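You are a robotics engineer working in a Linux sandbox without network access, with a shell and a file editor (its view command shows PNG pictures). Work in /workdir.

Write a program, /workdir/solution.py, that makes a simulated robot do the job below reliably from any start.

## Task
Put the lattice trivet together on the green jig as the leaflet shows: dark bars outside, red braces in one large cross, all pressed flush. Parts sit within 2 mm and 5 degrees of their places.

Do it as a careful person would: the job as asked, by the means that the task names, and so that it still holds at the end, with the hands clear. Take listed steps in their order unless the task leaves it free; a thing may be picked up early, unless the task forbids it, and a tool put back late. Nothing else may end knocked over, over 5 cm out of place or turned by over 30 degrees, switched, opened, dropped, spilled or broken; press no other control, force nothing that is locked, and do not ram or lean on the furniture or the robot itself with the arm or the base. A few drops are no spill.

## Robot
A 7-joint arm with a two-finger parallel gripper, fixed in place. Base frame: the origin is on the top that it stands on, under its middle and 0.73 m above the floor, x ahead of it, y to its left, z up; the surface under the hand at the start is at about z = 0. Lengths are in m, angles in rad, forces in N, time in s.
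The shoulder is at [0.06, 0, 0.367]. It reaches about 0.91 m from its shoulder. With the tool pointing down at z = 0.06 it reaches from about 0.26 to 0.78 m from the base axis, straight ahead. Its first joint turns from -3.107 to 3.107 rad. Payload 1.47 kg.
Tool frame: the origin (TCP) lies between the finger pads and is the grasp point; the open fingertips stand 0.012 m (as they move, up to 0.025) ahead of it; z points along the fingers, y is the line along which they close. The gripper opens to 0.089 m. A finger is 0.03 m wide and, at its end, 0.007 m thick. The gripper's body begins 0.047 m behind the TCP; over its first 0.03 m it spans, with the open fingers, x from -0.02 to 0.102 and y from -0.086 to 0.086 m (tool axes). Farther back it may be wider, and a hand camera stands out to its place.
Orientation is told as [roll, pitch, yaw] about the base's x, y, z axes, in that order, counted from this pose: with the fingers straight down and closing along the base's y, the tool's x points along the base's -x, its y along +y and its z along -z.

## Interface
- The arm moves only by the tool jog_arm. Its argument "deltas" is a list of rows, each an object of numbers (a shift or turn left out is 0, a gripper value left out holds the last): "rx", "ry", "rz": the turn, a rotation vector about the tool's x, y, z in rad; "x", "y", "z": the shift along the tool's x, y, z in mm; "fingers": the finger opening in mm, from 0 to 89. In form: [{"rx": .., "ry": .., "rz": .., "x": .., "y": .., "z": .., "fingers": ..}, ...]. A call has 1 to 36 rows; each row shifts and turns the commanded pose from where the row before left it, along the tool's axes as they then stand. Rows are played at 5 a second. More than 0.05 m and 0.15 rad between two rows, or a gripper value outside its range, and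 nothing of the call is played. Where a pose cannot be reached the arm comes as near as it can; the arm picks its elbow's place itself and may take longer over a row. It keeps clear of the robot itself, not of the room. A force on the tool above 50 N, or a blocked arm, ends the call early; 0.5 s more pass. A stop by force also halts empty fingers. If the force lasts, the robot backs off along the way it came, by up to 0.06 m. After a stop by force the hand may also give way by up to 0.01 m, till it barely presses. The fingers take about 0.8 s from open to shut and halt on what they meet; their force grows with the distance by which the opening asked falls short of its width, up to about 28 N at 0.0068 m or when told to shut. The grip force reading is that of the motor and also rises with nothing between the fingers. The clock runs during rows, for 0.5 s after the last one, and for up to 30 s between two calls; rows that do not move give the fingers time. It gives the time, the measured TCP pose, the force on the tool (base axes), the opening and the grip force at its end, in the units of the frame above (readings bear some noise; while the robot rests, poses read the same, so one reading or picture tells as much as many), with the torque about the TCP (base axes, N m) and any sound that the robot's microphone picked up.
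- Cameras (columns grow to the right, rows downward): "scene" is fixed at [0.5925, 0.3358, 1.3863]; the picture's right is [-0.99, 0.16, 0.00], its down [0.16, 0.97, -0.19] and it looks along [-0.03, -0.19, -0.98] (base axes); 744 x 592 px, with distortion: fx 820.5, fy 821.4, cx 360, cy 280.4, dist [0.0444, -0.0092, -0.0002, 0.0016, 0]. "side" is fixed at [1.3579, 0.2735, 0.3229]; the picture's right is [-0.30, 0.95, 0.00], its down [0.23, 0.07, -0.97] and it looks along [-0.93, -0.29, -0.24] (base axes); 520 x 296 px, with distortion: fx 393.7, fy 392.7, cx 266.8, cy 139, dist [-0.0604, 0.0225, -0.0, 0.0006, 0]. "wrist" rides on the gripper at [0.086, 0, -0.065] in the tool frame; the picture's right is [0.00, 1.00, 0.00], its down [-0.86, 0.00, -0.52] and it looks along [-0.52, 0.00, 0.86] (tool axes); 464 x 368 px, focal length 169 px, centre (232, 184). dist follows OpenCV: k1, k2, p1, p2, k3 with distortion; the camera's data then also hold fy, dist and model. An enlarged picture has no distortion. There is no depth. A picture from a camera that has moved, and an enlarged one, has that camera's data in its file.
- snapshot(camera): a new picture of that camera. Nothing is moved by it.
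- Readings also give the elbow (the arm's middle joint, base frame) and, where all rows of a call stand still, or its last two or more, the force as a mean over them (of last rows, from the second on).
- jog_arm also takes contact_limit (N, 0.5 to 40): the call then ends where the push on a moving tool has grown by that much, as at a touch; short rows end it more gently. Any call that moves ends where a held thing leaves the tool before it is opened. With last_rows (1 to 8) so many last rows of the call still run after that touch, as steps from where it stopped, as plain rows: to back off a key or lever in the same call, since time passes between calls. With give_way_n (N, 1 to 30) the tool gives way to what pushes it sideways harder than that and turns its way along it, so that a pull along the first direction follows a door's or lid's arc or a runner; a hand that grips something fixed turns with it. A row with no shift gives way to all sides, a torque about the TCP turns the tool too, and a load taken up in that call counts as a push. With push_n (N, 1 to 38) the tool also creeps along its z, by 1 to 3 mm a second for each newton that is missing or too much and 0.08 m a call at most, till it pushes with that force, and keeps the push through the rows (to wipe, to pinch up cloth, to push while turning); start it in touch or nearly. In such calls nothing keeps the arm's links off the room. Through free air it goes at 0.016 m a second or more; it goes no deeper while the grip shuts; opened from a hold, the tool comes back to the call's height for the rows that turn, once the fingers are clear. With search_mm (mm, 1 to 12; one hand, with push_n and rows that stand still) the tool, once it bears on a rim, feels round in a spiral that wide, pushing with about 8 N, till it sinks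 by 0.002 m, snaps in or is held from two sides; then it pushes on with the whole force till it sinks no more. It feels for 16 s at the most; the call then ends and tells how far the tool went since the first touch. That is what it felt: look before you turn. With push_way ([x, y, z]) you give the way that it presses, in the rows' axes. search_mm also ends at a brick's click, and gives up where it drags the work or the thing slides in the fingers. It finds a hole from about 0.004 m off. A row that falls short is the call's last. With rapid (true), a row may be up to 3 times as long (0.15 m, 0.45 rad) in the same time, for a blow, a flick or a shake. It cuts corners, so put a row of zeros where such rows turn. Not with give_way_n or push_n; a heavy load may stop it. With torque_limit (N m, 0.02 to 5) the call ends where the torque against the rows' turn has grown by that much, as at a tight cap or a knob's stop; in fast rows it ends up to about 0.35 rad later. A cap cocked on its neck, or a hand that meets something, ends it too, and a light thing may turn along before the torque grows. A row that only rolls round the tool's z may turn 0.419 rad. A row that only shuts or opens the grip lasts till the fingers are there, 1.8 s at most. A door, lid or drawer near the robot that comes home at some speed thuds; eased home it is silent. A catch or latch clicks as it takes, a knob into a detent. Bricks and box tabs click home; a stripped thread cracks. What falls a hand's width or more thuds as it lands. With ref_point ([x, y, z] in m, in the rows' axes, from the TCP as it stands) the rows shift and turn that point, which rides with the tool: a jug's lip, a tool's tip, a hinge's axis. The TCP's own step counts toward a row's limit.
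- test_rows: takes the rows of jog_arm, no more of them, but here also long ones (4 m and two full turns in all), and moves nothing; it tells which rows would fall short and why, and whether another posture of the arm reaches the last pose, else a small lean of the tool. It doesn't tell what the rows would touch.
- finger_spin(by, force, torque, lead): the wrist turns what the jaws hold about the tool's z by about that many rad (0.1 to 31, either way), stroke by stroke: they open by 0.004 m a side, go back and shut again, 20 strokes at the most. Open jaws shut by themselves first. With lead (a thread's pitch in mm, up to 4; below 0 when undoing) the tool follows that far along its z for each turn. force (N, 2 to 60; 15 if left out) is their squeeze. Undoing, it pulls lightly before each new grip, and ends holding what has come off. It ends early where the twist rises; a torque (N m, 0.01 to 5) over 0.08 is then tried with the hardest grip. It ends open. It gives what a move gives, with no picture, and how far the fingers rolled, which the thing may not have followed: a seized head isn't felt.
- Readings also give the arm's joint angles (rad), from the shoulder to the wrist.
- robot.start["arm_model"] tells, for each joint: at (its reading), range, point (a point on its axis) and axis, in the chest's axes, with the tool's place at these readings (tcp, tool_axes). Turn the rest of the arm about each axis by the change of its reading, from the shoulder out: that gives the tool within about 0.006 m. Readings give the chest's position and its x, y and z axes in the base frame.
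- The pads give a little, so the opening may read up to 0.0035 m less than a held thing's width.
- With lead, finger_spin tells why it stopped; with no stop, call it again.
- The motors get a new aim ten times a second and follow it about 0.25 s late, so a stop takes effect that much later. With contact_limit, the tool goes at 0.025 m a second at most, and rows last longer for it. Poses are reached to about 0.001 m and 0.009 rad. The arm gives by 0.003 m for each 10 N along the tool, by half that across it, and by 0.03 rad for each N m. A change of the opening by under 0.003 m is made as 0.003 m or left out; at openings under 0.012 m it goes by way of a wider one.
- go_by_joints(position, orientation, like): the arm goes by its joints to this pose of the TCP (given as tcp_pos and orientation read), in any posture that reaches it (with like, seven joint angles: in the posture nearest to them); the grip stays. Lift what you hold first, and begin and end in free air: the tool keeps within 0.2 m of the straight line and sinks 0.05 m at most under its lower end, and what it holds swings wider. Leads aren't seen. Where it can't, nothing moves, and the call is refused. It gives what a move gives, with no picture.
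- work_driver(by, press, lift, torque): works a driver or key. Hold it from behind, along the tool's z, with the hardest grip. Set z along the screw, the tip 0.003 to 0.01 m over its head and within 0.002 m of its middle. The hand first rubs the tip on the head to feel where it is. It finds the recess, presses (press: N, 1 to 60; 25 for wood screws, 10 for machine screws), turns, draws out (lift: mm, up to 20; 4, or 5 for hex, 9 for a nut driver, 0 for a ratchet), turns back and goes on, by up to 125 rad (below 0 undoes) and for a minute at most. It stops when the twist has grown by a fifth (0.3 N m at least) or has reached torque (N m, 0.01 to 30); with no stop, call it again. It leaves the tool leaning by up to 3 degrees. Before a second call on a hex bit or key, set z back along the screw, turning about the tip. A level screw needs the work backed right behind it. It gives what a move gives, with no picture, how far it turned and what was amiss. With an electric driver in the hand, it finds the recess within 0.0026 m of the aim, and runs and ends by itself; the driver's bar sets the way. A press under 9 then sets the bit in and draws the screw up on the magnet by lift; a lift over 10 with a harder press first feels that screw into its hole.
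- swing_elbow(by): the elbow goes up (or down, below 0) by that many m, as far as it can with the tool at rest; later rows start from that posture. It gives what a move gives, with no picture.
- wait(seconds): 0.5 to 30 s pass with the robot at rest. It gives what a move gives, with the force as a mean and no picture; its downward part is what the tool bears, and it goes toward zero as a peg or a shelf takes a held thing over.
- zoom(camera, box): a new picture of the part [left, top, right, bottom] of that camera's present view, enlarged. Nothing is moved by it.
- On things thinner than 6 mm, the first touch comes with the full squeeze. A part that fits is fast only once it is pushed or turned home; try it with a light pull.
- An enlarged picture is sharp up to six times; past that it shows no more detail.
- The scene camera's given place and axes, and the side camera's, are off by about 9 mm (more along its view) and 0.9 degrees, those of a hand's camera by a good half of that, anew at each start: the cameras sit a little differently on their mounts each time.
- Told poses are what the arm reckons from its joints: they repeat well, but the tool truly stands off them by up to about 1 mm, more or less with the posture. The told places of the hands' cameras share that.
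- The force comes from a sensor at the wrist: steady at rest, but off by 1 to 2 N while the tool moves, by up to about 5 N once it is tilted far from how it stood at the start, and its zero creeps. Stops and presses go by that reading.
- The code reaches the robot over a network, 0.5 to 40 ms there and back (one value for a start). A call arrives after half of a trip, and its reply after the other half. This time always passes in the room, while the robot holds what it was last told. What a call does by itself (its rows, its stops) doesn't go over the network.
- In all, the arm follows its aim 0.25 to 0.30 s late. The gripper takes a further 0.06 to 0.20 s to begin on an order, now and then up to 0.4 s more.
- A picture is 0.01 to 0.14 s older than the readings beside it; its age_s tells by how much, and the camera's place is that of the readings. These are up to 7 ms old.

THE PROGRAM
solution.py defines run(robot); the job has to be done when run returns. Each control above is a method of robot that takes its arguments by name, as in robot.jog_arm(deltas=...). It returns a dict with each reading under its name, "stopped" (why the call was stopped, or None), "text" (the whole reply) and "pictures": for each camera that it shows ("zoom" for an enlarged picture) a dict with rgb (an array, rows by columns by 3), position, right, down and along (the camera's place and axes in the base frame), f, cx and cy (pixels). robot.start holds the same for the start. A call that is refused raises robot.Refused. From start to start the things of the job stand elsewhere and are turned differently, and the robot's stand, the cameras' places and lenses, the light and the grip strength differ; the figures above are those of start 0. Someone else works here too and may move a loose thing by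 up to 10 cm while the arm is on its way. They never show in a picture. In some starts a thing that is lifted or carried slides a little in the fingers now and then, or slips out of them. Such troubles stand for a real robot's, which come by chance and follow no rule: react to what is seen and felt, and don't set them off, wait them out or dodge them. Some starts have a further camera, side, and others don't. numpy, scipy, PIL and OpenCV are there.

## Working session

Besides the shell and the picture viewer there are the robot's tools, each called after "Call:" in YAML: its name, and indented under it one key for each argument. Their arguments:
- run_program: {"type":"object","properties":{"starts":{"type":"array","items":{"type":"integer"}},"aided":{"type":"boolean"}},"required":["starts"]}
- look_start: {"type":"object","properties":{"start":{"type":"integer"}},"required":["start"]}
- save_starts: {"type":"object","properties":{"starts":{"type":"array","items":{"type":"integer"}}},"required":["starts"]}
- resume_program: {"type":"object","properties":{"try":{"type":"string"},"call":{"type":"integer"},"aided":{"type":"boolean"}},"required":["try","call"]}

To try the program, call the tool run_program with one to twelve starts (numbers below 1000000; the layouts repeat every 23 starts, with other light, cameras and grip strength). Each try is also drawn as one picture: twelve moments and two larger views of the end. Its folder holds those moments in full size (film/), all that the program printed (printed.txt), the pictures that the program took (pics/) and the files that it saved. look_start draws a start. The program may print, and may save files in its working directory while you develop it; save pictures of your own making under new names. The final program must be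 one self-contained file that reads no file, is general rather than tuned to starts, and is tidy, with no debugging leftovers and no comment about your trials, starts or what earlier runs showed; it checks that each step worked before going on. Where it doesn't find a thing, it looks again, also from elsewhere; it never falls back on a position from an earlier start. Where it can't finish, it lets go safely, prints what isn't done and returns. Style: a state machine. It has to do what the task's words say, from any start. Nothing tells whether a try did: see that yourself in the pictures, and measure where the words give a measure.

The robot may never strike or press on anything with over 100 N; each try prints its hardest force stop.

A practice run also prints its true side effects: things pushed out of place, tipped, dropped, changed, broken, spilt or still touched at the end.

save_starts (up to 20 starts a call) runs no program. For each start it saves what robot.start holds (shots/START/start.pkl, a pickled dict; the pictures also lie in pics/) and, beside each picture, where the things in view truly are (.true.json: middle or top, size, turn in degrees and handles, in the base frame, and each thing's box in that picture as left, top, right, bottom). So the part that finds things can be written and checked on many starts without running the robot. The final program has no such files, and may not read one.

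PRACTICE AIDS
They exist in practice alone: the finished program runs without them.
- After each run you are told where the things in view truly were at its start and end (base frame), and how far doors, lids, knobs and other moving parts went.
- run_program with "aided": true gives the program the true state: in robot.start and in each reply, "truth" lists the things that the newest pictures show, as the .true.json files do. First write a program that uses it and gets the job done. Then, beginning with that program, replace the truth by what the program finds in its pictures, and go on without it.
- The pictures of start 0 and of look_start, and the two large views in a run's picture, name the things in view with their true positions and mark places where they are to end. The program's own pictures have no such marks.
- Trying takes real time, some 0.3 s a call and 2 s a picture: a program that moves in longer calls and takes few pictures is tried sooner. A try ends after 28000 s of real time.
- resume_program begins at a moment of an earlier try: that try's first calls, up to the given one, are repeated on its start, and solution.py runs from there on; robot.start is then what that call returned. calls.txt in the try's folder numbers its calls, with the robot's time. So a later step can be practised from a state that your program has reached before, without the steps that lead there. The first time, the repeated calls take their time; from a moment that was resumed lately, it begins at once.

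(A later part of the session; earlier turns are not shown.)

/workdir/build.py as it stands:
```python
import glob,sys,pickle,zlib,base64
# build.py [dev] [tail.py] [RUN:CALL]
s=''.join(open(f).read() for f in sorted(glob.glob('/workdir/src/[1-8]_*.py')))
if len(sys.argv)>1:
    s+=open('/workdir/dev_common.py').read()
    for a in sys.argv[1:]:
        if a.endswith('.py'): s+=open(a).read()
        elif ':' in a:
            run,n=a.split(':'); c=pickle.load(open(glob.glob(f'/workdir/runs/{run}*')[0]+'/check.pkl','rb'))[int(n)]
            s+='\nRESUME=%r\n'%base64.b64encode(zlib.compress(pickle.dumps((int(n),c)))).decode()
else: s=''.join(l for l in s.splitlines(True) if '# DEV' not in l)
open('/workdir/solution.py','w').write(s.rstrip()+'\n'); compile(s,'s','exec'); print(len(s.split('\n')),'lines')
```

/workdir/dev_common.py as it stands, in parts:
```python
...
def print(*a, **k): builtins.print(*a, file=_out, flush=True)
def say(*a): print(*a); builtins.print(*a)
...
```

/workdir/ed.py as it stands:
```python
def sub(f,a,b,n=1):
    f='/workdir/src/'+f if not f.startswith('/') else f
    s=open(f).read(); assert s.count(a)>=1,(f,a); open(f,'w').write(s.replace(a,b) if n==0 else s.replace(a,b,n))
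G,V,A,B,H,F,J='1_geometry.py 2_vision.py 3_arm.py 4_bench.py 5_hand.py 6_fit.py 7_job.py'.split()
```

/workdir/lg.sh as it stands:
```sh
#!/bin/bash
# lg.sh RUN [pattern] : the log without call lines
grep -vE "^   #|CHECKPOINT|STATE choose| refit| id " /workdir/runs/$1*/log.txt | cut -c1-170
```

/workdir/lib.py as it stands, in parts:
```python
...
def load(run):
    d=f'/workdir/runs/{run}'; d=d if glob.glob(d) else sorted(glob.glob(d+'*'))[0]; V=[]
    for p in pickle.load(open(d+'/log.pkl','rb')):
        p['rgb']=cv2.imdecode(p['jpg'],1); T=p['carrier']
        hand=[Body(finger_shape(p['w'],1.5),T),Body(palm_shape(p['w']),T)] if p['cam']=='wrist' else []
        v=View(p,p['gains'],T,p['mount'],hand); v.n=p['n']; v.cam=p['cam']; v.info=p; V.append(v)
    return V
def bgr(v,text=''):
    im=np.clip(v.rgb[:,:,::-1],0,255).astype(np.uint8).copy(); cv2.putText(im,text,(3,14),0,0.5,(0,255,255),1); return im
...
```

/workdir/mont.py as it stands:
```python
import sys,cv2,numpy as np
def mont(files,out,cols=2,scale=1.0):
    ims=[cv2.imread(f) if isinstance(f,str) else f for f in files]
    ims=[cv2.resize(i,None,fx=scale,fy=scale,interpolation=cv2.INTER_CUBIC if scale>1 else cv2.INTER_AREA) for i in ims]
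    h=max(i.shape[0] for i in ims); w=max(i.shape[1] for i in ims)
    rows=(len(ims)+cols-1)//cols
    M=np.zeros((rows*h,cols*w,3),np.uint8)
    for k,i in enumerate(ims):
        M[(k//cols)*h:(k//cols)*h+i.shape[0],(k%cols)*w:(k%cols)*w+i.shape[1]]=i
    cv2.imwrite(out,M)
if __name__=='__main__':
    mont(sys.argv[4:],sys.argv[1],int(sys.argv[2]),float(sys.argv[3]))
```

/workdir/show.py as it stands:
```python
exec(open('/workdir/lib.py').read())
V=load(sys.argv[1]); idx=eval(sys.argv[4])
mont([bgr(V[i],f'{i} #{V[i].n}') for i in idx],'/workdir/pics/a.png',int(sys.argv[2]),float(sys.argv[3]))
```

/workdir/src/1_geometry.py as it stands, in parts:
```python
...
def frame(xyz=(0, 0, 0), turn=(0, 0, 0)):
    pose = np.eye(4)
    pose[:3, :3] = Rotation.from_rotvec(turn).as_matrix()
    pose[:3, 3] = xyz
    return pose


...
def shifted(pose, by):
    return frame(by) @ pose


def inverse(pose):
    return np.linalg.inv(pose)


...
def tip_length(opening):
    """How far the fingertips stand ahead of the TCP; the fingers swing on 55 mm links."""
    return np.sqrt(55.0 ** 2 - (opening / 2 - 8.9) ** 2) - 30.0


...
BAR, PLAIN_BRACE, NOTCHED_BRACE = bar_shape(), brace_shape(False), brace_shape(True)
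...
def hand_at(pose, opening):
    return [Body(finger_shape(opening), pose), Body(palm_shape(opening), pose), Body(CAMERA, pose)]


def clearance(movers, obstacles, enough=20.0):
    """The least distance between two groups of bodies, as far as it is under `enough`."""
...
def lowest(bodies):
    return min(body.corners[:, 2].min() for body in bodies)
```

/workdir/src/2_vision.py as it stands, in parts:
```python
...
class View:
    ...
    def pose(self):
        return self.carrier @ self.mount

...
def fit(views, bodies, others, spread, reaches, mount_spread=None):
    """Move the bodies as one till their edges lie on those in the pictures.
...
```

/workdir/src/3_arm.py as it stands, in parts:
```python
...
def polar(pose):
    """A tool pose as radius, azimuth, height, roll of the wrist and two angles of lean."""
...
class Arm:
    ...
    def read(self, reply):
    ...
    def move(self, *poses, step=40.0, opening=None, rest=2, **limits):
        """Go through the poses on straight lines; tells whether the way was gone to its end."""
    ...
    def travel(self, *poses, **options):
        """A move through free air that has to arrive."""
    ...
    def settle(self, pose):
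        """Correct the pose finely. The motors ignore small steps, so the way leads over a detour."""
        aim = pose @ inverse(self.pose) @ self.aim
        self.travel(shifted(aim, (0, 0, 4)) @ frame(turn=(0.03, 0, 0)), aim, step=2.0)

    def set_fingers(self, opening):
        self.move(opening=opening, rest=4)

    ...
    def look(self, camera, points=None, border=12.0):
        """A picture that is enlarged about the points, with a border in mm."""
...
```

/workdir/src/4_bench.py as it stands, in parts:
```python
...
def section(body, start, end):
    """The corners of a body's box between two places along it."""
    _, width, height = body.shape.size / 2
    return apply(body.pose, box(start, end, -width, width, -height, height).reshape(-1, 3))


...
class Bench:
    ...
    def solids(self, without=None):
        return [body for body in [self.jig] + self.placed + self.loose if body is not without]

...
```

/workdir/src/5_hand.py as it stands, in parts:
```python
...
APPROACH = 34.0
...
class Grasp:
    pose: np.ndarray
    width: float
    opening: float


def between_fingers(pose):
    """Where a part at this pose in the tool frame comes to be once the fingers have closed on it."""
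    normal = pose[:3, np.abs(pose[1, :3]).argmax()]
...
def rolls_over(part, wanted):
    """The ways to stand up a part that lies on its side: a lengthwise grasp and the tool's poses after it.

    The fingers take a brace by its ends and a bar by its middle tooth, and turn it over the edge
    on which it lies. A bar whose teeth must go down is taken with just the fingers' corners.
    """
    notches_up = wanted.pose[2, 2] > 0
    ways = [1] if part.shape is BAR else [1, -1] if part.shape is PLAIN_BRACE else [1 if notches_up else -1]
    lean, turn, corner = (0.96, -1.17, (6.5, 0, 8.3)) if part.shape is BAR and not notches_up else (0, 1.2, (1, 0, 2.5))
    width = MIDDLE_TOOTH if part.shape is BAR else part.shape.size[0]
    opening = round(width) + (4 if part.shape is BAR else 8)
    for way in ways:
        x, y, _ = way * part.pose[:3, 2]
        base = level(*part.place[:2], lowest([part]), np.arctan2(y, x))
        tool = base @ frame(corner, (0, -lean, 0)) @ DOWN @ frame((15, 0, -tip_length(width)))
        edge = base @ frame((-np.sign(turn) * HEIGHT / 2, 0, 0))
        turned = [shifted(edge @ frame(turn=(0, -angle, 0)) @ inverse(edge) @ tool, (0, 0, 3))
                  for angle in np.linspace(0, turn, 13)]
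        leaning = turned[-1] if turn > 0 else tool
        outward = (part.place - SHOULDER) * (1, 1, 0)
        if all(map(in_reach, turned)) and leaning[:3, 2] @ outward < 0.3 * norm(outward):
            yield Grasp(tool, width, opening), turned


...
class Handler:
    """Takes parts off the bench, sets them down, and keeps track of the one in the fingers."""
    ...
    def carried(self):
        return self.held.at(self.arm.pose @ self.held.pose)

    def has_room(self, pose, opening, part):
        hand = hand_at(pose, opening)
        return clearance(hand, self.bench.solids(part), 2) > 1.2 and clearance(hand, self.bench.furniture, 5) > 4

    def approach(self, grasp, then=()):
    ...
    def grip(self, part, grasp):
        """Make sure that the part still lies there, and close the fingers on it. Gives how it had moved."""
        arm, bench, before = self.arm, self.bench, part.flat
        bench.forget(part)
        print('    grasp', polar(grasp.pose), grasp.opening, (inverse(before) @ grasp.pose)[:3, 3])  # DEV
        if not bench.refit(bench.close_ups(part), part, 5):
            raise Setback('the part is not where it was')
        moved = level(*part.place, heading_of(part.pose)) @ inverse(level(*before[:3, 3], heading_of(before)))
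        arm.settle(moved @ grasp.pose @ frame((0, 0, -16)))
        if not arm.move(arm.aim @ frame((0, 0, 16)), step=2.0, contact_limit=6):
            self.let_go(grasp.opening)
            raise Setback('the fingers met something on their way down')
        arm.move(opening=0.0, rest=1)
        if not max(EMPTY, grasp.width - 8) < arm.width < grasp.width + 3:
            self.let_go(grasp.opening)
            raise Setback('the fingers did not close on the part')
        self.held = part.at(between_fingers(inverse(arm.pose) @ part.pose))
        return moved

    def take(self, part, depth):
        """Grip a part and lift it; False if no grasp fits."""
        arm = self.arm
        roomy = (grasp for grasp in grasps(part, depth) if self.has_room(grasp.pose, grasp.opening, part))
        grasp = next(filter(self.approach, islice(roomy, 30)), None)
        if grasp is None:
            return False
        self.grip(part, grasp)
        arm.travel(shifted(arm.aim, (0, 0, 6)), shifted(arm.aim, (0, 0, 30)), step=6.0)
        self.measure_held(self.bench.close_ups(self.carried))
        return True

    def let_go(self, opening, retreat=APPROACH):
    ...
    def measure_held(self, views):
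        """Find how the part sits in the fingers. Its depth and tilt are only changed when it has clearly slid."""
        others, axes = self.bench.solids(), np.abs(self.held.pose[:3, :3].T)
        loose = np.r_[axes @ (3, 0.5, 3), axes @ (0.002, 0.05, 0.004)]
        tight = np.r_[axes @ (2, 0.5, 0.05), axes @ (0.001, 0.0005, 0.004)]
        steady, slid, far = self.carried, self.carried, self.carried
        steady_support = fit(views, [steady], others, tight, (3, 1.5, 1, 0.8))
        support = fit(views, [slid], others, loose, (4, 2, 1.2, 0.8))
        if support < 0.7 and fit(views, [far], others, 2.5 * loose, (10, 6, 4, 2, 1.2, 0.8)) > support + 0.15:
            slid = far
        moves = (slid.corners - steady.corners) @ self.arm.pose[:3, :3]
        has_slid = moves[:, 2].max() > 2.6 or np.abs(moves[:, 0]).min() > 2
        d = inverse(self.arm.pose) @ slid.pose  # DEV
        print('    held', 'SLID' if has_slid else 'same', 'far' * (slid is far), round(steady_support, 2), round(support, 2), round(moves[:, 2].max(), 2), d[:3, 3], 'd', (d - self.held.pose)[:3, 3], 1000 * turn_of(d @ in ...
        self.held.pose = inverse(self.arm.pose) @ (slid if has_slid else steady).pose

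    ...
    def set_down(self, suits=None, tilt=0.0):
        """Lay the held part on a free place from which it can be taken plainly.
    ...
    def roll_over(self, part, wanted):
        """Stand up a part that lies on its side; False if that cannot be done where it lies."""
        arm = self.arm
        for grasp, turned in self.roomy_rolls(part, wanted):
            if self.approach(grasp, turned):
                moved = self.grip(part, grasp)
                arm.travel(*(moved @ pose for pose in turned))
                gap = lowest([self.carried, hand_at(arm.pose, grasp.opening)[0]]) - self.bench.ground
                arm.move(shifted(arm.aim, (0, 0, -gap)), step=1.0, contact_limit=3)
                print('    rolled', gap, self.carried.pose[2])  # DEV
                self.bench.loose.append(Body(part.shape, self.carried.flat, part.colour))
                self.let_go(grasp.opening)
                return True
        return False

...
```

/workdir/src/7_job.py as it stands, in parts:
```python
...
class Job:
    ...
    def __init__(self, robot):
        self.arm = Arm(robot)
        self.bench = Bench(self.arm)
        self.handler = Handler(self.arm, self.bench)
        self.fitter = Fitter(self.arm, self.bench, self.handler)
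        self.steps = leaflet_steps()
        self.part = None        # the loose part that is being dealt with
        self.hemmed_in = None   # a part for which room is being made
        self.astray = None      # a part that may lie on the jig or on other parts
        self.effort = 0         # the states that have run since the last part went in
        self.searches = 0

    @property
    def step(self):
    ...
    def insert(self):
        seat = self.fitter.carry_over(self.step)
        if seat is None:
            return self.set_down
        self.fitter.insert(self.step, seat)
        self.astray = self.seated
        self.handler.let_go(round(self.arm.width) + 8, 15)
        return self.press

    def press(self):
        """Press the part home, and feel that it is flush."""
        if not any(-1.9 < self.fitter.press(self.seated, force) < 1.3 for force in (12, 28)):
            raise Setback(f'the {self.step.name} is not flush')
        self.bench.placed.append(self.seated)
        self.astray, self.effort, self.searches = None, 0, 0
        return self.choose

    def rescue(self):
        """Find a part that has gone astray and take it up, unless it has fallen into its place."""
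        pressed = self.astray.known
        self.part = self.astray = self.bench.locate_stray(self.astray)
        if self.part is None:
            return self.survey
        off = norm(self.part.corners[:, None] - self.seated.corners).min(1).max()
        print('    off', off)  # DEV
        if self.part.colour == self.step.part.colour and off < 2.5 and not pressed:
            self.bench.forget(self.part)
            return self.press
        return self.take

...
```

```bash
cd /workdir && grep -n "CHECKPOINT" runs/017_start46/log.txt | sed -n 14,26p | tr '\n' ' '; sed -n 278,284p runs/017_start46/calls.txt | cut -c1-150
cat > tail_roll.py <<'EOF'
_lg = Handler.let_go
def let_go(self, opening, retreat=APPROACH):
    if ROLLING:
        p = self.carried
        def snap(): self.arm.look('wrist', section(p, -40, 40), 10); self.arm.look('wrist', section(p, 60, 98), 16); self.arm.look('wrist', section(p, -98, -60), 16)
        snap(); self.arm.set_fingers(opening); snap(); self.held = None
        self.arm.travel(self.arm.aim @ frame((0, 0, -5)), step=2.0); snap()
        self.arm.travel(self.arm.aim @ frame((0, 0, -20)), step=5.0); snap()
    else: _lg(self, opening, retreat)
Handler.let_go = let_go
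ROLLING = False
def main(job, state):
    global ROLLING
    while state != job.roll_over: state = state()
    ROLLING = True; state()
EOF
```

```text
201:CHECKPOINT 187 227:CHECKPOINT 209 253:CHECKPOINT 231 258:CHECKPOINT 236 277:CHECKPOINT 255 283:CHECKPOINT 262 303:CHECKPOINT 281 318:CHECKPOINT 293 323:CHECKPOINT 298 337:CHECKPOINT 309 342:CHECKPOINT 314 359:CHECKPOINT 332 365:CHECKPOINT 339 278 377.9 s jog_arm
279 381.0 s jog_arm
280 382.8 s jog_arm
281 384.6 s jog_arm
282 384.6 s test_rows
283 392.4 s jog_arm
284 393.2 s jog_arm
```

```bash
cd /workdir && python3 build.py dev tail_roll.py 017_start46:281
```

```text
1777 lines
```

Call:
resume_program:
  try: "017_start46"
  call: 281

```text
start 46: the program ran to its end; ended at 415 s after 31 calls; force stops 0; side effects: none; picture: runs/018_start46/film.png
truly, at the start (base frame, m): 
truly, at the end (base frame, m): 
placed 5 real 28 cpu 1 calls 312 pics 18 t 415
```

```bash
cd /workdir && python3 show.py 018 3 0.9 "range(6,18)"; tail -12 runs/018*/log.txt | cut -c1-200
```

```text
    grasp [410.025   0.494  34.24    1.582   0.96    0.011] 43 [ 0.    -4.508 28.317]
    refit dark 0.97 0.105 [ 1.117 -0.114 -0.011]
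   #293 jog n12  [428.3 183.2  44. ] F [-0.3, -2.4, 0.6] w 42.2 M [0.12, -0.03, -0.22] q [ 0.4  0.8 -0.3  2.   1.1  1.3 -2.9] t 400.4  {'mean force': [-0.31, -2.39, 0.54]}
   #294 jog n11 {'contact_limit': 6} [421.8 195.   34.8] F [-0.2, -2.4, 0.4] w 42.2 M [0.14, -0.01, -0.21] q [ 0.4  0.8 -0.3  2.   1.2  1.3 -2.9] t 403.2  {'mean force': [-0.21, -2.57, 0.42]}
   #295 jog n1  [421.8 195.   34.7] F [-0.2, -2.5, 0.7] w 39.7 M [0.13, 0.03, -0.21] q [ 0.4  0.8 -0.3  2.   1.2  1.3 -2.9] t 404.8  {'mean force': [-0.15, -2.59, 0.55]}
   #296 jog n15  [404.1 228.2  26.7] F [0.0, 0.7, 0.2] w 39.7 M [-0.09, -0.01, 0.0] q [ 1.5  0.7 -0.7  2.3  0.8  0.4 -1.9] t 408.4  {'mean force': [-0.09, 0.42, 0.2]}
   #297 jog n3 {'contact_limit': 3} [404.1 228.5  26.7] F [-0.2, 0.7, 0.7] w 39.7 M [-0.06, -0.02, 0.0] q [ 1.5  0.7 -0.7  2.3  0.8  0.4 -1.9] t 409.5 stopped in row 3: touch {'mean force': [-0.81, 0.
    rolled 0.6201926905602857 [-0.    -0.39  -0.921 12.178]
   #301 jog n4  [404.1 228.4  26.6] F [-0.2, 0.6, 0.3] w 42.2 M [-0.06, -0.04, 0.0] q [ 1.5  0.7 -0.7  2.3  0.8  0.4 -1.9] t 411.4  {'mean force': [-0.22, 0.64, 0.37]}
   #305 jog n5  [403.6 229.   32. ] F [-0.1, 0.4, 0.3] w 42.2 M [-0.05, -0.03, 0.0] q [ 1.5  0.7 -0.7  2.3  0.7  0.4 -1.9] t 413.1  {'mean force': [-0.12, 0.45, 0.24]}
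   #309 jog n6  [401.4 233.   51.3] F [0.1, 0.5, 0.3] w 42.2 M [-0.06, 0.01, -0.01] q [ 1.6  0.7 -0.8  2.4  0.7  0.4 -1.8] t 415.0  {'mean force': [0.06, 0.46, 0.37]}
placed 5 real 28 cpu 1 calls 312 pics 18 t 415
```

View /workdir/pics/a.png

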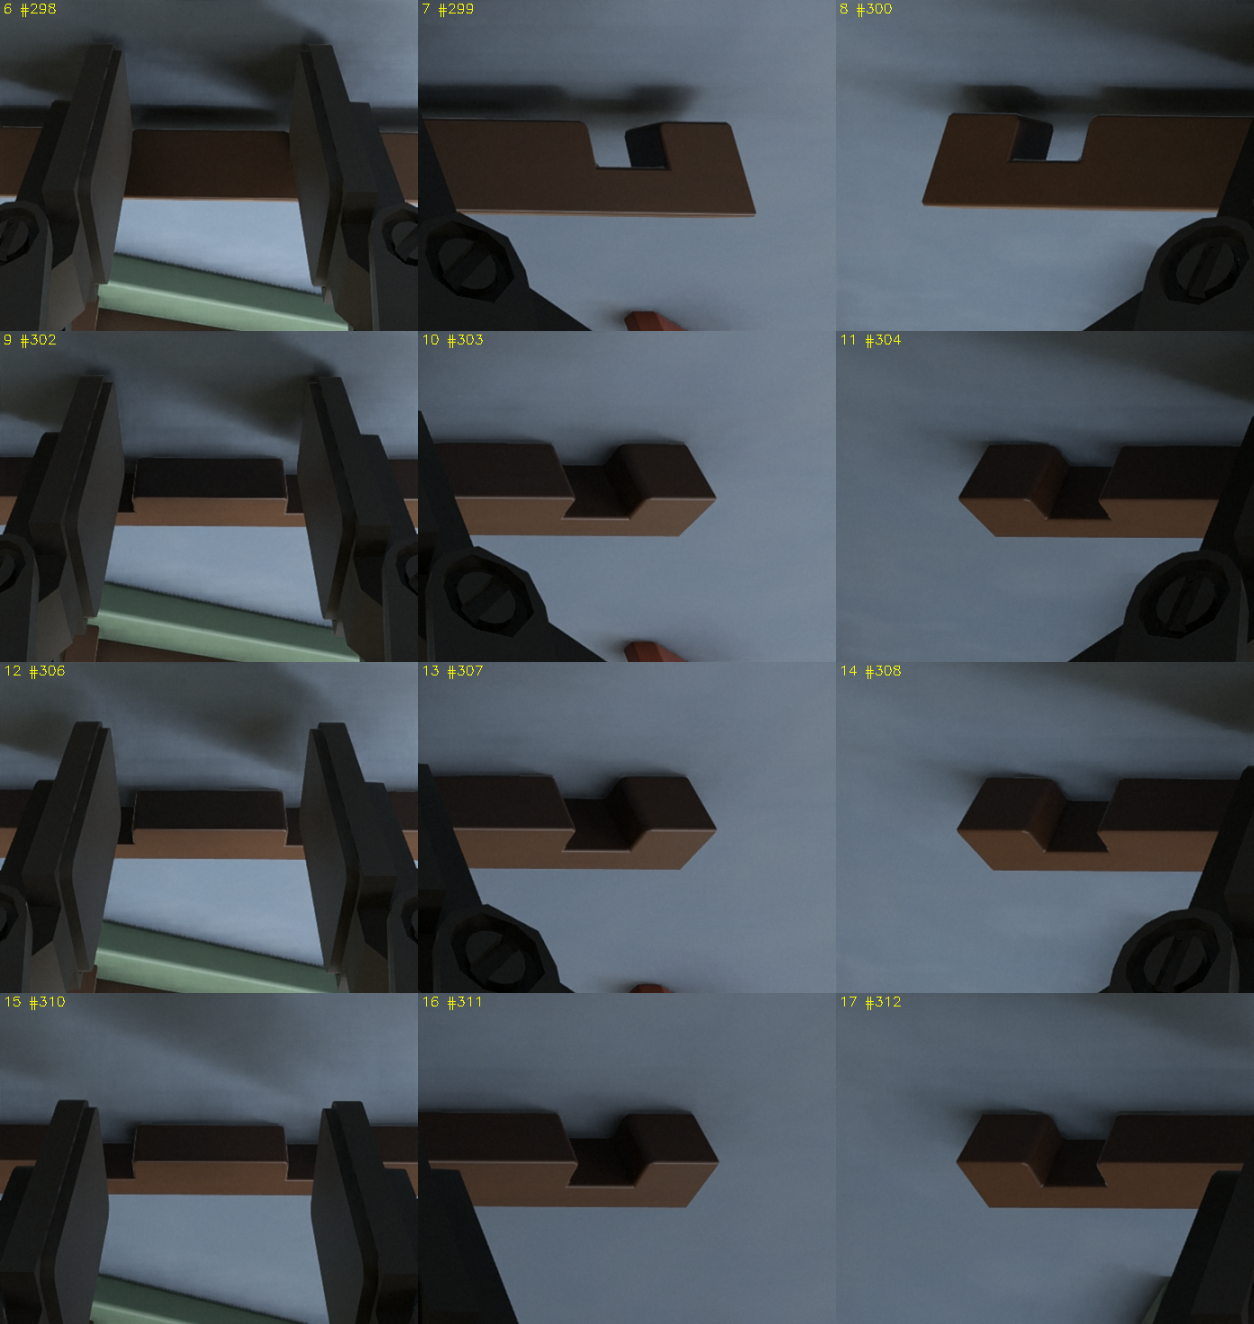

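```bash
cd /workdir && awk '/#405 /,/#445 /' runs/017_start29/log.txt | cut -c1-150 | grep -v CHECK | head -40; echo; awk '/#56 /,/#75 /' runs/017_start26/log.txt | cut -c1-170; echo;  awk '/#262 /,/#286 /' runs/017_start27/log.txt | cut -c1-170
```

```text
   #405 jog n15 {'contact_limit': 4} [ 558.7 -354.9   28.7] F [-0.4, 0.1, 0.7] w 15.8 M [0.01, -0.02, 0.0] q [-0.4  1.  -0.2  1.5  0.3  0.7 -0.2] t 58
    down -0.21249709880319756
   #406 jog n4  [ 558.7 -354.9   28.7] F [-0.4, -0.1, 0.2] w 25.2 M [0.01, -0.04, 0.0] q [-0.4  1.  -0.2  1.5  0.3  0.7 -0.2] t 589.1  {'mean force': 
   #407 jog n6  [ 559.  -354.4   62.7] F [-0.4, -0.1, 0.2] w 25.2 M [0.01, -0.05, -0.01] q [-0.4  0.9 -0.3  1.6  0.3  0.7 -0.2] t 590.9  {'mean force'
STATE choose 9
STATE roll_over 9
   #409 jog n20  [ 567.1 -341.4   58.2] F [0.0, -0.1, 0.2] w 64.1 M [0.01, 0.01, 0.0] q [-0.6  0.9  0.1  1.6 -0.1  0.7 -1.5] t 595.5  {'mean force': [
    grasp [610.21   -0.592  24.293   1.545   0.      0.   ] 64 [  0.    -16.     19.169]
    refit red 0.99 0.041 [ 1.512 -1.669 -0.121]
   #411 jog n12  [ 567.2 -342.6   40.7] F [-0.4, 0.0, 0.5] w 64.1 M [0.0, -0.05, 0.01] q [-0.6  0.9  0.1  1.6 -0.1  0.7 -1.5] t 598.6  {'mean force': 
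   #412 jog n10 {'contact_limit': 6} [ 568.2 -342.6   24.4] F [-0.4, -0.2, 0.3] w 64.1 M [0.02, -0.04, 0.0] q [-0.6  0.9  0.1  1.5 -0.1  0.7 -1.5] t 6
   #413 jog n1  [ 575.1 -347.    38.4] F [3.6, -1.9, 15.3] w 31.0 M [0.02, 0.27, 0.03] q [-0.6  0.9  0.1  1.5 -0.1  0.7 -1.5] t 602.9  {'mean force': 
   #414 jog n4  [ 574.8 -347.1   38.2] F [-0.3, 0.1, 0.3] w 64.4 M [-0.02, -0.03, 0.01] q [-0.6  0.9  0.1  1.5 -0.1  0.7 -1.5] t 605.9  {'mean force':
   #415 jog n6  [ 567.7 -342.5   57.9] F [-0.1, 0.1, 0.5] w 64.4 M [-0.03, 0.0, 0.0] q [-0.6  0.9  0.1  1.6 -0.1  0.7 -1.5] t 607.6  {'mean force': [-
Setback: the fingers did not close on the part.
STATE recover 9
   #416 jog n6  [ 568.2 -343.2  110. ] F [-0.6, -0.3, 0.5] w 64.4 M [0.03, -0.07, 0.0] q [-0.6  0.8  0.1  1.6 -0.1  0.8 -1.5] t 609.4  {'mean force': 
STATE survey 9
   #418 jog n17  [359.5  -7.9 349.8] F [-0.5, -0.2, 0.2] w 64.4 M [0.02, -0.06, -0.01] q [-0.3 -0.6  0.2  2.5  0.1  1.2 -0.1] t 613.4  {'mean force': 
STATE choose 9
STATE inspect 9
   #424 jog n13  [ 535.1 -212.7   92.2] F [-0.5, 0.0, 0.8] w 24.5 M [0.0, -0.06, 0.0] q [-0.5  0.6  0.1  2.  -0.1  0.5  0.2] t 617.2  {'mean force': [
    id red [ 551.2 -350.     4.8] [0.204 0.093 0.152 0.152 0.246 0.011]
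STATE choose 9
STATE roll_over 9
   #428 jog n18  [ 561.  -336.1   57.7] F [-0.4, 0.0, 0.4] w 64.4 M [0.0, -0.04, 0.0] q [-0.9  0.9  0.3  1.6 -0.4  0.7 -1.3] t 622.1  {'mean force': [
    grasp [603.076  -0.593  23.942   1.564   0.      0.   ] 64 [ -0.    -16.     19.166]
    refit red 0.99 0.061 [ 0.375 -0.128  0.05 ]
   #430 jog n11  [ 560.6 -336.9   39.8] F [-0.5, -0.2, 0.5] w 64.4 M [0.03, -0.05, 0.01] q [-0.9  0.9  0.3  1.6 -0.4  0.7 -1.3] t 625.0  {'mean force'
   #431 jog n10 {'contact_limit': 6} [ 560.7 -337.2   23.8] F [-0.4, -0.4, 0.7] w 64.4 M [0.06, -0.03, 0.01] q [-0.9  1.   0.3  1.6 -0.4  0.7 -1.3] t 
   #432 jog n1  [ 560.7 -337.2   23.9] F [-0.4, -0.6, 0.8] w 55.4 M [0.09, -0.04, 0.01] q [-0.9  1.   0.3  1.6 -0.4  0.7 -1.3] t 629.2  {'mean force':
   #433 jog n15  [ 540.  -367.8   34.7] F [-0.2, -0.2, 0.5] w 55.4 M [0.0, 0.15, -0.02] q [-1.4  1.6  0.9  0.9  0.1  1.4 -2.1] t 632.8  {'mean force':
   #434 jog n6 {'contact_limit': 3} [ 540.1 -367.6   31. ] F [-0.2, -0.4, 0.4] w 55.4 M [0.02, 0.14, 0.01] q [-1.4  1.6  0.9  0.9  0.1  1.4 -2.1] t 63
    rolled 3.48729751069836 [ 0.004 -0.368 -0.93   9.29 ]
   #435 jog n4  [ 540.  -367.6   31. ] F [-0.1, -0.4, 0.5] w 64.1 M [0.01, 0.16, 0.01] q [-1.4  1.6  0.9  0.9  0.1  1.4 -2.1] t 636.1  {'mean force': 
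   #436 jog n6  [ 522.  -393.9   43.6] F [-0.2, -0.1, 0.3] w 64.1 M [0.01, 0.14, -0.03] q [-1.4  1.6  0.9  0.8  0.1  1.5 -2.1] t 637.8  {'mean force':
STATE choose 9
STATE inspect 9
   #438 jog n28  [ 418.8 -387.7   94.1] F [-0.2, -0.2, 0.5] w 24.1 M [0.04, -0.02, 0.0] q [-0.9  0.6  0.1  2.  -0.1  0.6 -0.1] t 644.1  {'mean force':
    id red [ 546.3 -359.2    5. ] [0.062 0.304 0.115 0.32  0.016 0.28 ]


   #262 test would fall short: row 24 (row 24: the arm would meet the robot's body; short by 0.013 m and 0.0 rad; no clear posture reaches the last pose from here; it doe
   #264 jog n13  [196.1  23.3  62.8] F [0.0, 0.3, -0.7] w 23.9 M [-0.04, 0.02, 0.01] q [-0.  -0.   0.2  3.1  0.1  0.3  1.6] t 349.8  {'mean force': [0.28, 0.4, -0.71]}
    grasp [128.405   0.181  30.243  -1.691   0.035   0.283] 24 [-70.     -5.785  22.754]
    refit dark 0.8 0.023 [-0.564  0.581  0.22 ]
   #267 jog n12  [190.4  23.9  46.1] F [0.1, 0.5, -0.6] w 23.9 M [-0.07, 0.02, 0.02] q [0.  0.1 0.1 3.1 0.  0.2 1.6] t 353.0  {'mean force': [0.07, 0.49, -0.61]}
   #268 jog n11 {'contact_limit': 6} [187.   23.8  34.5] F [0.1, 0.4, -0.5] w 23.9 M [-0.06, 0.03, 0.02] q [0.1 0.2 0.1 3.1 0.  0.1 1.6] t 355.8  {'mean force': [0.12, 0.
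   #269 jog n1  [187.   23.8  34.7] F [0.1, 0.3, 0.3] w 12.7 M [-0.06, 0.02, 0.0] q [0.  0.2 0.1 3.1 0.  0.1 1.6] t 357.2  {'mean force': [0.18, 0.55, -0.22]}
   #270 jog n7  [186.6  23.6  64.1] F [0.2, 0.4, -0.8] w 12.3 M [-0.06, 0.05, 0.01] q [-0.1 -0.1  0.3  3.2  0.2  0.3  1.5] t 359.2  {'mean force': [-0.02, 0.45, -0.76]}
    held SLID  0.88 0.85 -2.94 [-62.581  -0.336  18.763] d [ 7.304 -0.336 -9.235] [ -0.061  64.282 -10.39 ]
STATE insert 5
STATE set_down 5
   #274 jog n26  [394.4 175.1  41.7] F [0.0, 0.5, -0.4] w 12.3 M [-0.06, -0.03, 0.0] q [ 0.1  0.5  0.3  2.5 -0.4  0.3  0.9] t 365.7  {'mean force': [0.12, 0.52, -0.44]}
    held same  0.85 0.85 -0.21 [-61.381  -0.355  17.892] d [ 1.2   -0.019 -0.871] [-0.151  5.91  -0.668]
   #277 jog n1  [394.3 175.1  41.7] F [-0.1, 0.3, -0.2] w 12.3 M [-0.03, -0.05, 0.0] q [ 0.1  0.5  0.3  2.5 -0.4  0.3  0.9] t 366.8  
   #278 jog n15 {'contact_limit': 4} [393.5 175.6  36.6] F [0.0, 0.5, -0.6] w 12.0 M [-0.07, -0.02, 0.0] q [ 0.1  0.5  0.3  2.5 -0.4  0.3  1. ] t 368.4 stopped in row 5: 
    down 14.426108358538546
   #279 jog n3  [394.  175.3  62. ] F [0.0, 0.3, -0.5] w 12.0 M [-0.03, -0.03, -0.01] q [ 0.   0.4  0.4  2.5 -0.3  0.3  0.9] t 369.6  {'mean force': [-0.28, 0.35, -0.04]}
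Setback: the place on the bench is not free.
STATE recover 5
STATE set_down 5
   #281 jog n17  [509.8 247.   41.7] F [0.0, 0.4, -0.4] w 12.0 M [-0.04, -0.03, 0.01] q [ 0.1  0.8  0.4  2.  -0.5  0.6  0.4] t 374.0  {'mean force': [-0.07, 0.32, -0.46]}
    held SLID  0.65 0.95 12.41 [-68.647   0.373  30.738] d [-6.536  0.709 12.051] [ 0.587 -4.238  6.041]
   #284 jog n1  [515.9 252.1  53.4] F [-0.1, 0.4, -0.5] w 12.0 M [-0.03, -0.05, 0.0] q [ 0.1  0.7  0.4  1.9 -0.5  0.7  0.3] t 375.1  
   #285 jog n15 {'contact_limit': 4} [515.7 252.3  35.4] F [-0.4, 0.0, 0.7] w 12.0 M [0.01, -0.05, 0.0] q [ 0.1  0.8  0.4  1.9 -0.5  0.6  0.4] t 378.0 stopped in row 12: 
    down 1.3233155179743221
   #286 jog n4  [515.8 251.5  35.4] F [-0.2, 0.4, -0.1] w 21.3 M [-0.05, -0.04, -0.01] q [ 0.1  0.8  0.4  1.9 -0.5  0.6  0.4] t 379.6  {'mean force': [-0.25, 0.19, -0.08]
```

```bash
cd /workdir && grep "#413 " runs/017_start29/log.txt | cut -c100-600; ./lg.sh 017_start26 | sed -n 3,32p; ./lg.sh 017_start10 | grep -B3 -A8 "held SLID" | head -30; python3 - <<'EOF'
exec(open('/workdir/lib.py').read())
ims=[]
for run,ns in (('017_start10',(397,400)),('017_start34',(444,447)),('017_start29',(470,473)),('017_start26',(75,76,77,78,79,80,81,82,83,84,85,86))):
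    V=load(run); ims+=[bgr(v,f'{run[4:]} #{v.n}') for v in V if v.n in ns]
mont(ims,'/workdir/pics/a.png',4,0.75)
EOF
```

```text
  0.1  1.5 -0.1  0.7 -1.5] t 602.9  {'mean force': [-1.09, 0.76, 10.25]}
    scene 0.9807692307692307 [-5.205 10.359 -5.241] [-0.033 -0.001  0.007]
STATE survey 0
STATE inspect 0
STATE inspect 0
STATE take 0
    grasp [514.397  -0.326  30.247   0.374   0.     -0.   ] 24 [ 3.    0.   22.93]
    held same  0.88 0.9 -0.93 [-1.783 -0.319 21.335] d [ 0.673 -0.319 -1.075] [-0.073  1.482  3.079]
STATE insert 0
    held same  0.91 0.92 -0.18 [-1.606 -0.35  21.98 ] d [ 0.652 -0.006 -0.43 ] [ 0.001 -2.484  0.619]
    lattice 0.57 [-0.765 -0.735 -0.011] [-0.52  -0.144 -0.52 ]
    err [ 0.113 -0.624 -8.848] [4.445 2.308 1.029] release 0.0
    above 4.347924242652205 [0.948 0.985] [0.007 0.017]
      push 4.047924242652215 [0.848 0.787] [ 2.485  0.253 -3.425] [-0.02  -0.23  -0.039]
    above 0.5479242426522077 [1.054 0.901] [0.809 0.118]
STATE press 0
    proud 12 1.5020397113799504
    proud 28 1.3020397113799547
Setback: the lower dark bar is not flush.
STATE recover 0
STATE rescue 0
    stray 1777 481.68960000000004
    stray at [500.556 -75.625  21.876] -0.004077067232102372 [499.525 -75.827  20.111] [-0.001 -0.028  1.   ] 0.26637719962036105
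    off 1.068078881998014
STATE take 0
    grasp [449.008  -0.17   47.21    0.167  -0.      0.001] 24 [ 3.     0.    27.102]
    held same  0.93 0.92 0.39 [-3.14  -0.302 27.825] d [-0.14  -0.302  0.238] [-0.449 -1.634  2.202]
STATE set_down 0
    held same  0.95 0.95 0.06 [-3.21  -0.291 27.653] d [-0.099  0.01   0.056] [-0.416  0.146  1.414]
    down 0.3657825843115674
STATE inspect 0
STATE inspect 12
STATE take 12
    grasp [789.248  -0.723  32.436   1.2    -0.023  -0.4  ] 22 [-11.079   8.734  24.872]
    held SLID  0.6 0.68 2.33 [ 4.918  0.221 31.071] d [-2.419  0.221  2.383] [ 0.916  6.371 -3.293]
STATE insert 12
    held SLID  0.6 0.77 -9.26 [10.567 -0.862 21.54 ] d [ 5.649 -1.083 -9.531] [ -0.569 -15.131  -1.709]
    lattice 0.89 [0.074 0.088 0.011] [-0.073 -0.008 -0.891]
    err [  3.535  -0.186 -18.449] [-4.709  1.002 -3.285] release 15.91186364913478
    above -0.05295897315026821 [0.753 0.807] [-0.49  -0.021]
STATE press 12
    proud 12 -0.0954130119472083
STATE inspect 13
STATE take 13
    grasp [816.322  -0.459  27.584  -0.011  -0.008  -0.65 ] 67 [ 0.    12.792 19.828]
```

View /workdir/pics/a.png

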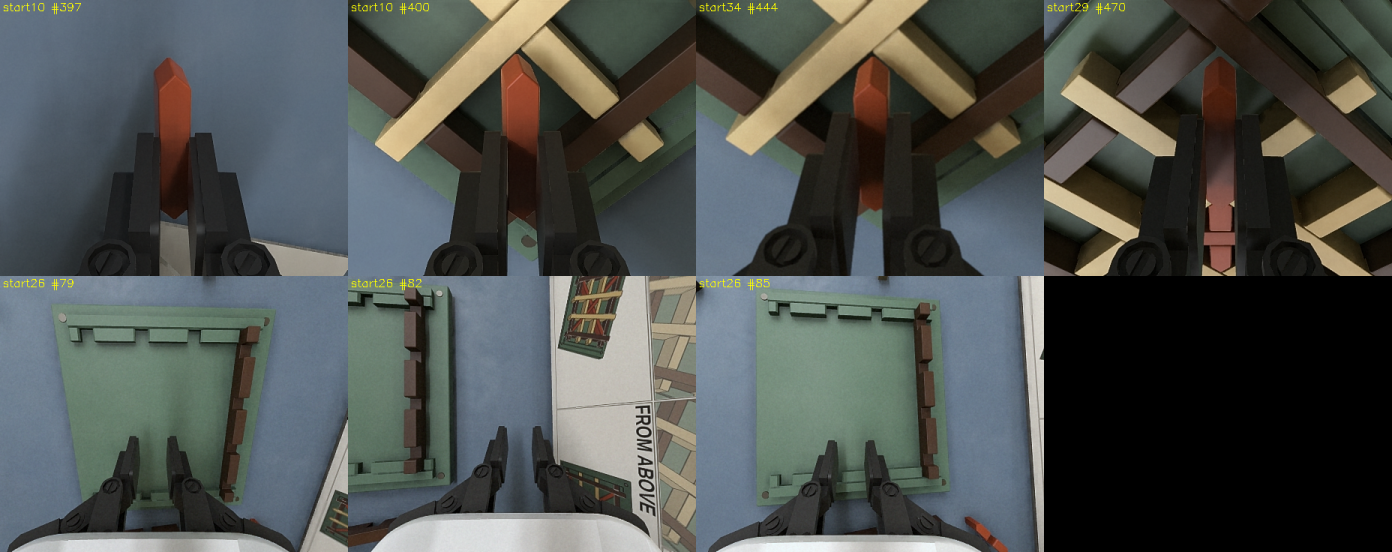

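```bash
cd /workdir && for d in runs/017*; do echo $d $(grep "  jig " $d/log.txt | cut -c1-70 | sed 's/.*\[\(.*\)\] \[.*/\1/' | awk '{print $3}') $(grep proud $d/log.txt | awk '{printf "%.1f ", $3}'); done; grep -B4 -m2 proud runs/017_start26/log.txt | cut -c1-220;  grep -B4 -m1 proud runs/017_start34/log.txt | cut -c1-220
```

```text
runs/017_start10 12.02 0.0 -0.1 -0.1 -0.2 0.1 -0.1 -0.1 0.0 -0.1 0.0 -0.1 -0.2 -0.1 -0.3
runs/017_start25 11.924 0.0 0.0 0.0 -0.1 -0.1 -0.1 0.0 0.0 -0.1 -0.1 0.0 -0.2 0.0 -0.2
runs/017_start26 11.423 1.5 1.3 -0.1 -0.2 -0.1 -0.1 -0.2 0.1 -0.1 -0.1 -0.3 -0.1 -0.1 -0.2 -0.3 -0.4
runs/017_start27 11.529 -0.1 -0.1 -0.1 -0.1 -0.1 0.1 -0.0 0.1 -0.0 -0.1 -0.0 -0.1 -0.1 -0.1
runs/017_start29 12.124 -0.1 -0.3 -0.2 -0.1 -0.1 -0.2 -0.2 -0.2 -0.3 -0.3 -0.1 -0.2 -0.3 -0.1
runs/017_start34 12.421 0.0 0.0 -0.1 -0.1 -0.1 -0.3 -0.4 -0.1 -0.2 -0.3 -0.2 -0.3 0.0 -0.2
runs/017_start46 11.923 0.0 0.1 0.0 -0.2 -0.1
   #67 jog n4  [501.7 -76.4  57.1] F [0.2, 0.1, 0.2] w 20.3 M [0.0, 0.03, 0.0] q [ 2.2 -0.7 -2.4  2.2 -0.9  0.5  0.4] t 81.2  {'mean force': [0.02, 0.04, 0.26]}
STATE press 0
   #68 jog n6  [499.3 -76.6  64.3] F [0.2, 0.1, 0.2] w 0.0 M [-0.01, 0.03, -0.01] q [ 2.2 -0.6 -2.4  2.3 -0.9  0.5  0.4] t 82.9  {'mean force': [0.06, 0.11, 0.17]}
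   #69 jog n16 {'contact_limit': 12} [499.5 -76.5  53.2] F [-0.2, -0.2, 0.9] w 0.0 M [-0.01, 0.03, 0.0] q [ 2.2 -0.7 -2.4  2.2 -0.9  0.5  0.5] t 86.0 stopped in row 13: touch 
    proud 12 1.5020397113799504
   #70 jog n5  [499.3 -76.5  80.9] F [0.3, 0.1, 0.0] w 0.0 M [-0.01, 0.04, 0.0] q [ 2.1 -0.6 -2.4  2.3 -0.8  0.6  0.4] t 87.6  {'mean force': [0.18, -0.01, 0.16]}
   #71 jog n6  [499.2 -76.7  64.3] F [0.2, 0.0, 0.1] w 0.0 M [0.0, 0.02, 0.0] q [ 2.2 -0.6 -2.4  2.3 -0.9  0.6  0.4] t 89.4  {'mean force': [0.34, -0.06, -0.05]}
   #72 jog n19 {'contact_limit': 28} [499.8 -76.5  53. ] F [-0.5, 0.0, 1.8] w 0.0 M [-0.03, 0.04, -0.01] q [ 2.2 -0.7 -2.4  2.2 -0.9  0.5  0.5] t 93.1 stopped in row 16: touch 
    proud 28 1.3020397113799547
   #59 jog n4  [504.4 129.2  57.8] F [-0.1, 0.0, -0.1] w 20.5 M [-0.01, -0.01, -0.01] q [ 0.4  0.5 -0.1  2.2  0.1  0.4  0.2] t 73.5  {'mean force': [-0.23, -0.01, 0.02]}
STATE press 0
   #60 jog n6  [500.1 128.4  65.4] F [-0.3, 0.0, 0.3] w 0.0 M [-0.01, -0.04, -0.01] q [ 0.4  0.5 -0.1  2.3  0.1  0.4  0.2] t 75.3  {'mean force': [-0.36, -0.07, 0.21]}
   #61 jog n16 {'contact_limit': 12} [500.1 128.1  52.7] F [-0.2, -0.5, 1.3] w 0.0 M [0.05, 0.02, 0.0] q [ 0.4  0.5 -0.1  2.3  0.1  0.4  0.2] t 78.7 stopped in row 14: touch 
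    proud 12 0.004112467382931584
```

```bash
cd /workdir && python3 - <<'EOF'
from ed import *
sub(H,'''    opening: float


def between''','''    opening: float
    by_touch: bool = False


def between''')
sub(H,'''    lean, turn, corner = (0.96, -1.17, (6.5, 0, 8.3)) if part.shape is BAR and not notches_up else (0, 1.2, (1, 0, 2.5))
''','''    lean, turn, corner = (1.1, -1.17, (7.0, 0, 8.45)) if part.shape is BAR and not notches_up else (0, 1.2, (1.2, 0, 0))
''')
sub(H,'''    opening = round(width) + (4 if part.shape is BAR else 8)
''','''    opening = round(width) + (4 if part.shape is BAR else 6)
''')
sub(H,'''frame((15, 0, -tip_length(width)))''','''frame((15, 0, -tip_length(opening)))''')
sub(H,'yield Grasp(tool, width, opening), turned','yield Grasp(tool, width, opening, True), turned')
sub(H,'''        """Make sure that the part still lies there, and close the fingers on it. Gives how it had moved."""''','''        """Make sure that the part still lies there, and close the fingers on it."""''')
sub(H,'''        arm.settle(moved @ grasp.pose @ frame((0, 0, -16)))
        if not arm.move(arm.aim @ frame((0, 0, 16)), step=2.0, contact_limit=6):
            self.let_go(grasp.opening)
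''','''        tool = moved @ grasp.pose
        way = np.array([0, 0, -1]) if grasp.by_touch else tool[:3, 2]
        arm.settle(shifted(tool, -16 * way))
        if grasp.by_touch:
            arm.move(shifted(arm.aim, 18 * way), step=1.0, contact_limit=2.5)
            print('    touch', arm.pose[:3, 3] - tool[:3, 3], arm.stopped is not None)  # DEV
        else:
            arm.move(shifted(arm.aim, 16 * way), step=2.0, contact_limit=6)
        if (tool[:3, 3] - arm.pose[:3, 3]) @ way > 2.5:
            self.let_go(grasp.opening)
''')
sub(H,'''part.pose))
        return moved
''','''part.pose))
''')
sub(H,'''                moved = self.grip(part, grasp)
                arm.travel(*(moved @ pose for pose in turned))
                gap = lowest([self.carried, hand_at(arm.pose, grasp.opening)[0]]) - self.bench.ground
                arm.move(shifted(arm.aim, (0, 0, -gap)), step=1.0, contact_limit=3)
                print('    rolled', gap, self.carried.pose[2])  # DEV
''','''                self.grip(part, grasp)
                arm.travel(*(arm.aim @ inverse(grasp.pose) @ pose for pose in turned))
                arm.move(shifted(arm.aim, (0, 0, -6)), step=0.5, contact_limit=2)
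                print('    rolled', lowest([self.carried]) - self.bench.ground, lowest(hand_at(arm.pose, round(grasp.width))) - self.bench.ground, self.carried.pose[2], arm.stopped is not None)  # DEV
''')
sub(H,'''        hand = hand_at(pose, opening)
        return clearance(hand, self.bench.solids(part), 2) > 1.2 and clearance(hand, self.bench.furniture, 5) > 4
''','''        """Whether the hand fits there; when it leans far to the side, the elbow swings out and needs room too."""
        hand, (stand, *beside) = hand_at(pose, opening), self.bench.furniture
        margin = 4 + 200 * max(0, abs(polar(pose)[4]) - 0.45)
        return (clearance(hand, self.bench.solids(part), 2) > 1.2 and clearance(hand, [stand], 5) > 4
                and clearance(hand, beside, margin + 1) > margin)
''')
sub(H,'''        if support < 0.7 and fit(views, [far], others, 2.5 * loose, (10, 6, 4, 2, 1.2, 0.8)) > support + 0.15:
            slid = far
        moves = (slid.corners - steady.corners) @ self.arm.pose[:3, :3]
        has_slid = moves[:, 2].max() > 2.6 or np.abs(moves[:, 0]).min() > 2
''','''        if support < 0.7:
            far_support = fit(views, [far], others, 2.5 * loose, (10, 6, 4, 2, 1.2, 0.8))
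            if far_support > support + 0.15:
                slid, support = far, far_support
        along, _, down = ((slid.corners - steady.corners) @ self.arm.pose[:3, :3]).T
        has_slid = support > steady_support + 0.03 and down.mean() > -1.5 and (down.max() > 2.6 or abs(along.mean()) > 2)
''')
sub(H,'round(moves[:, 2].max(), 2)','round(down.max(), 2)')
sub(J,'''        pressed = self.astray.known
''','')
sub(J,'off < 2.5 and not pressed:','off < 2.5 and self.pressings < 2:')
sub(J,'''        self.astray = self.seated
        self.handler.let_go''','''        self.astray, self.pressings = self.seated, 0
        self.handler.let_go''')
sub(J,'''        if not any(-1.9 <''','''        self.pressings += 1
        if not any(-1.9 <''')
sub(J,'''        self.astray, self.effort, self.searches = None, 0, 0
''','''        self.astray = None
        self.effort = self.searches = self.pressings = 0
''')
sub(J,'''        self.searches = 0

''','''        self.searches = self.pressings = 0

''')
EOF
cat > tail_cycle.py <<'EOF'
def main(job, state):
    """stand the part up, tip it over again, and so on"""
    def until(*stops):
        nonlocal state
        for _ in range(14):
            if state in stops: return True
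            print('STATE', state.__name__, 0)
            try: state = state()
            except Setback as e: print('Setback:', e); state = job.recover
        return False
    for cycle in range(CYCLES):
        if not until(job.insert): say('failed'); return
        say('stood up; tipping')
        job.handler.set_down(tilt=0.85 * (-1) ** cycle) or say('no place')
        state = job.choose
CYCLES = 6
EOF
python3 build.py dev tail_cycle.py 017_start46:281
```

```text
1790 lines
```

Call:
resume_program:
  try: "017_start46"
  call: 281

```text
start 46: the program ran to its end; ended at 670 s after 179 calls; force stops 0; side effects: none; picture: runs/019_start46/film.png
truly, at the start (base frame, m): 
truly, at the end (base frame, m): 
stood up; tipping
stood up; tipping
stood up; tipping
stood up; tipping
Traceback (most recent call last):
  File "solution.py", line 1767, in run
    try: main(job, state)
         ~~~~^^^^^^^^^^^^
  File "solution.py", line 1785, in main
    job.handler.set_down(tilt=0.85 * (-1) ** cycle) or say('no place')
    ~~~~~~~~~~~~~~~~~~~~^^^^^^^^^^^^^^^^^^^^^^^^^^^
  File "solution.py", line 1307, in set_down
    arm.travel(*path, step=45.0)
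    ~~~~~~~~~~^^^^^^^^^^^^^^^^^^
  File "solution.py", line 731, in travel
    arrived = self.move(*poses, **options)
  File "solution.py", line 715, in move
    raise Setback('the part has slipped out of the fingers')
<run_path>.Setback: the part has slipped out of the fingers

placed 5 real 258 cpu 19 calls 460 pics 61 t 670
```

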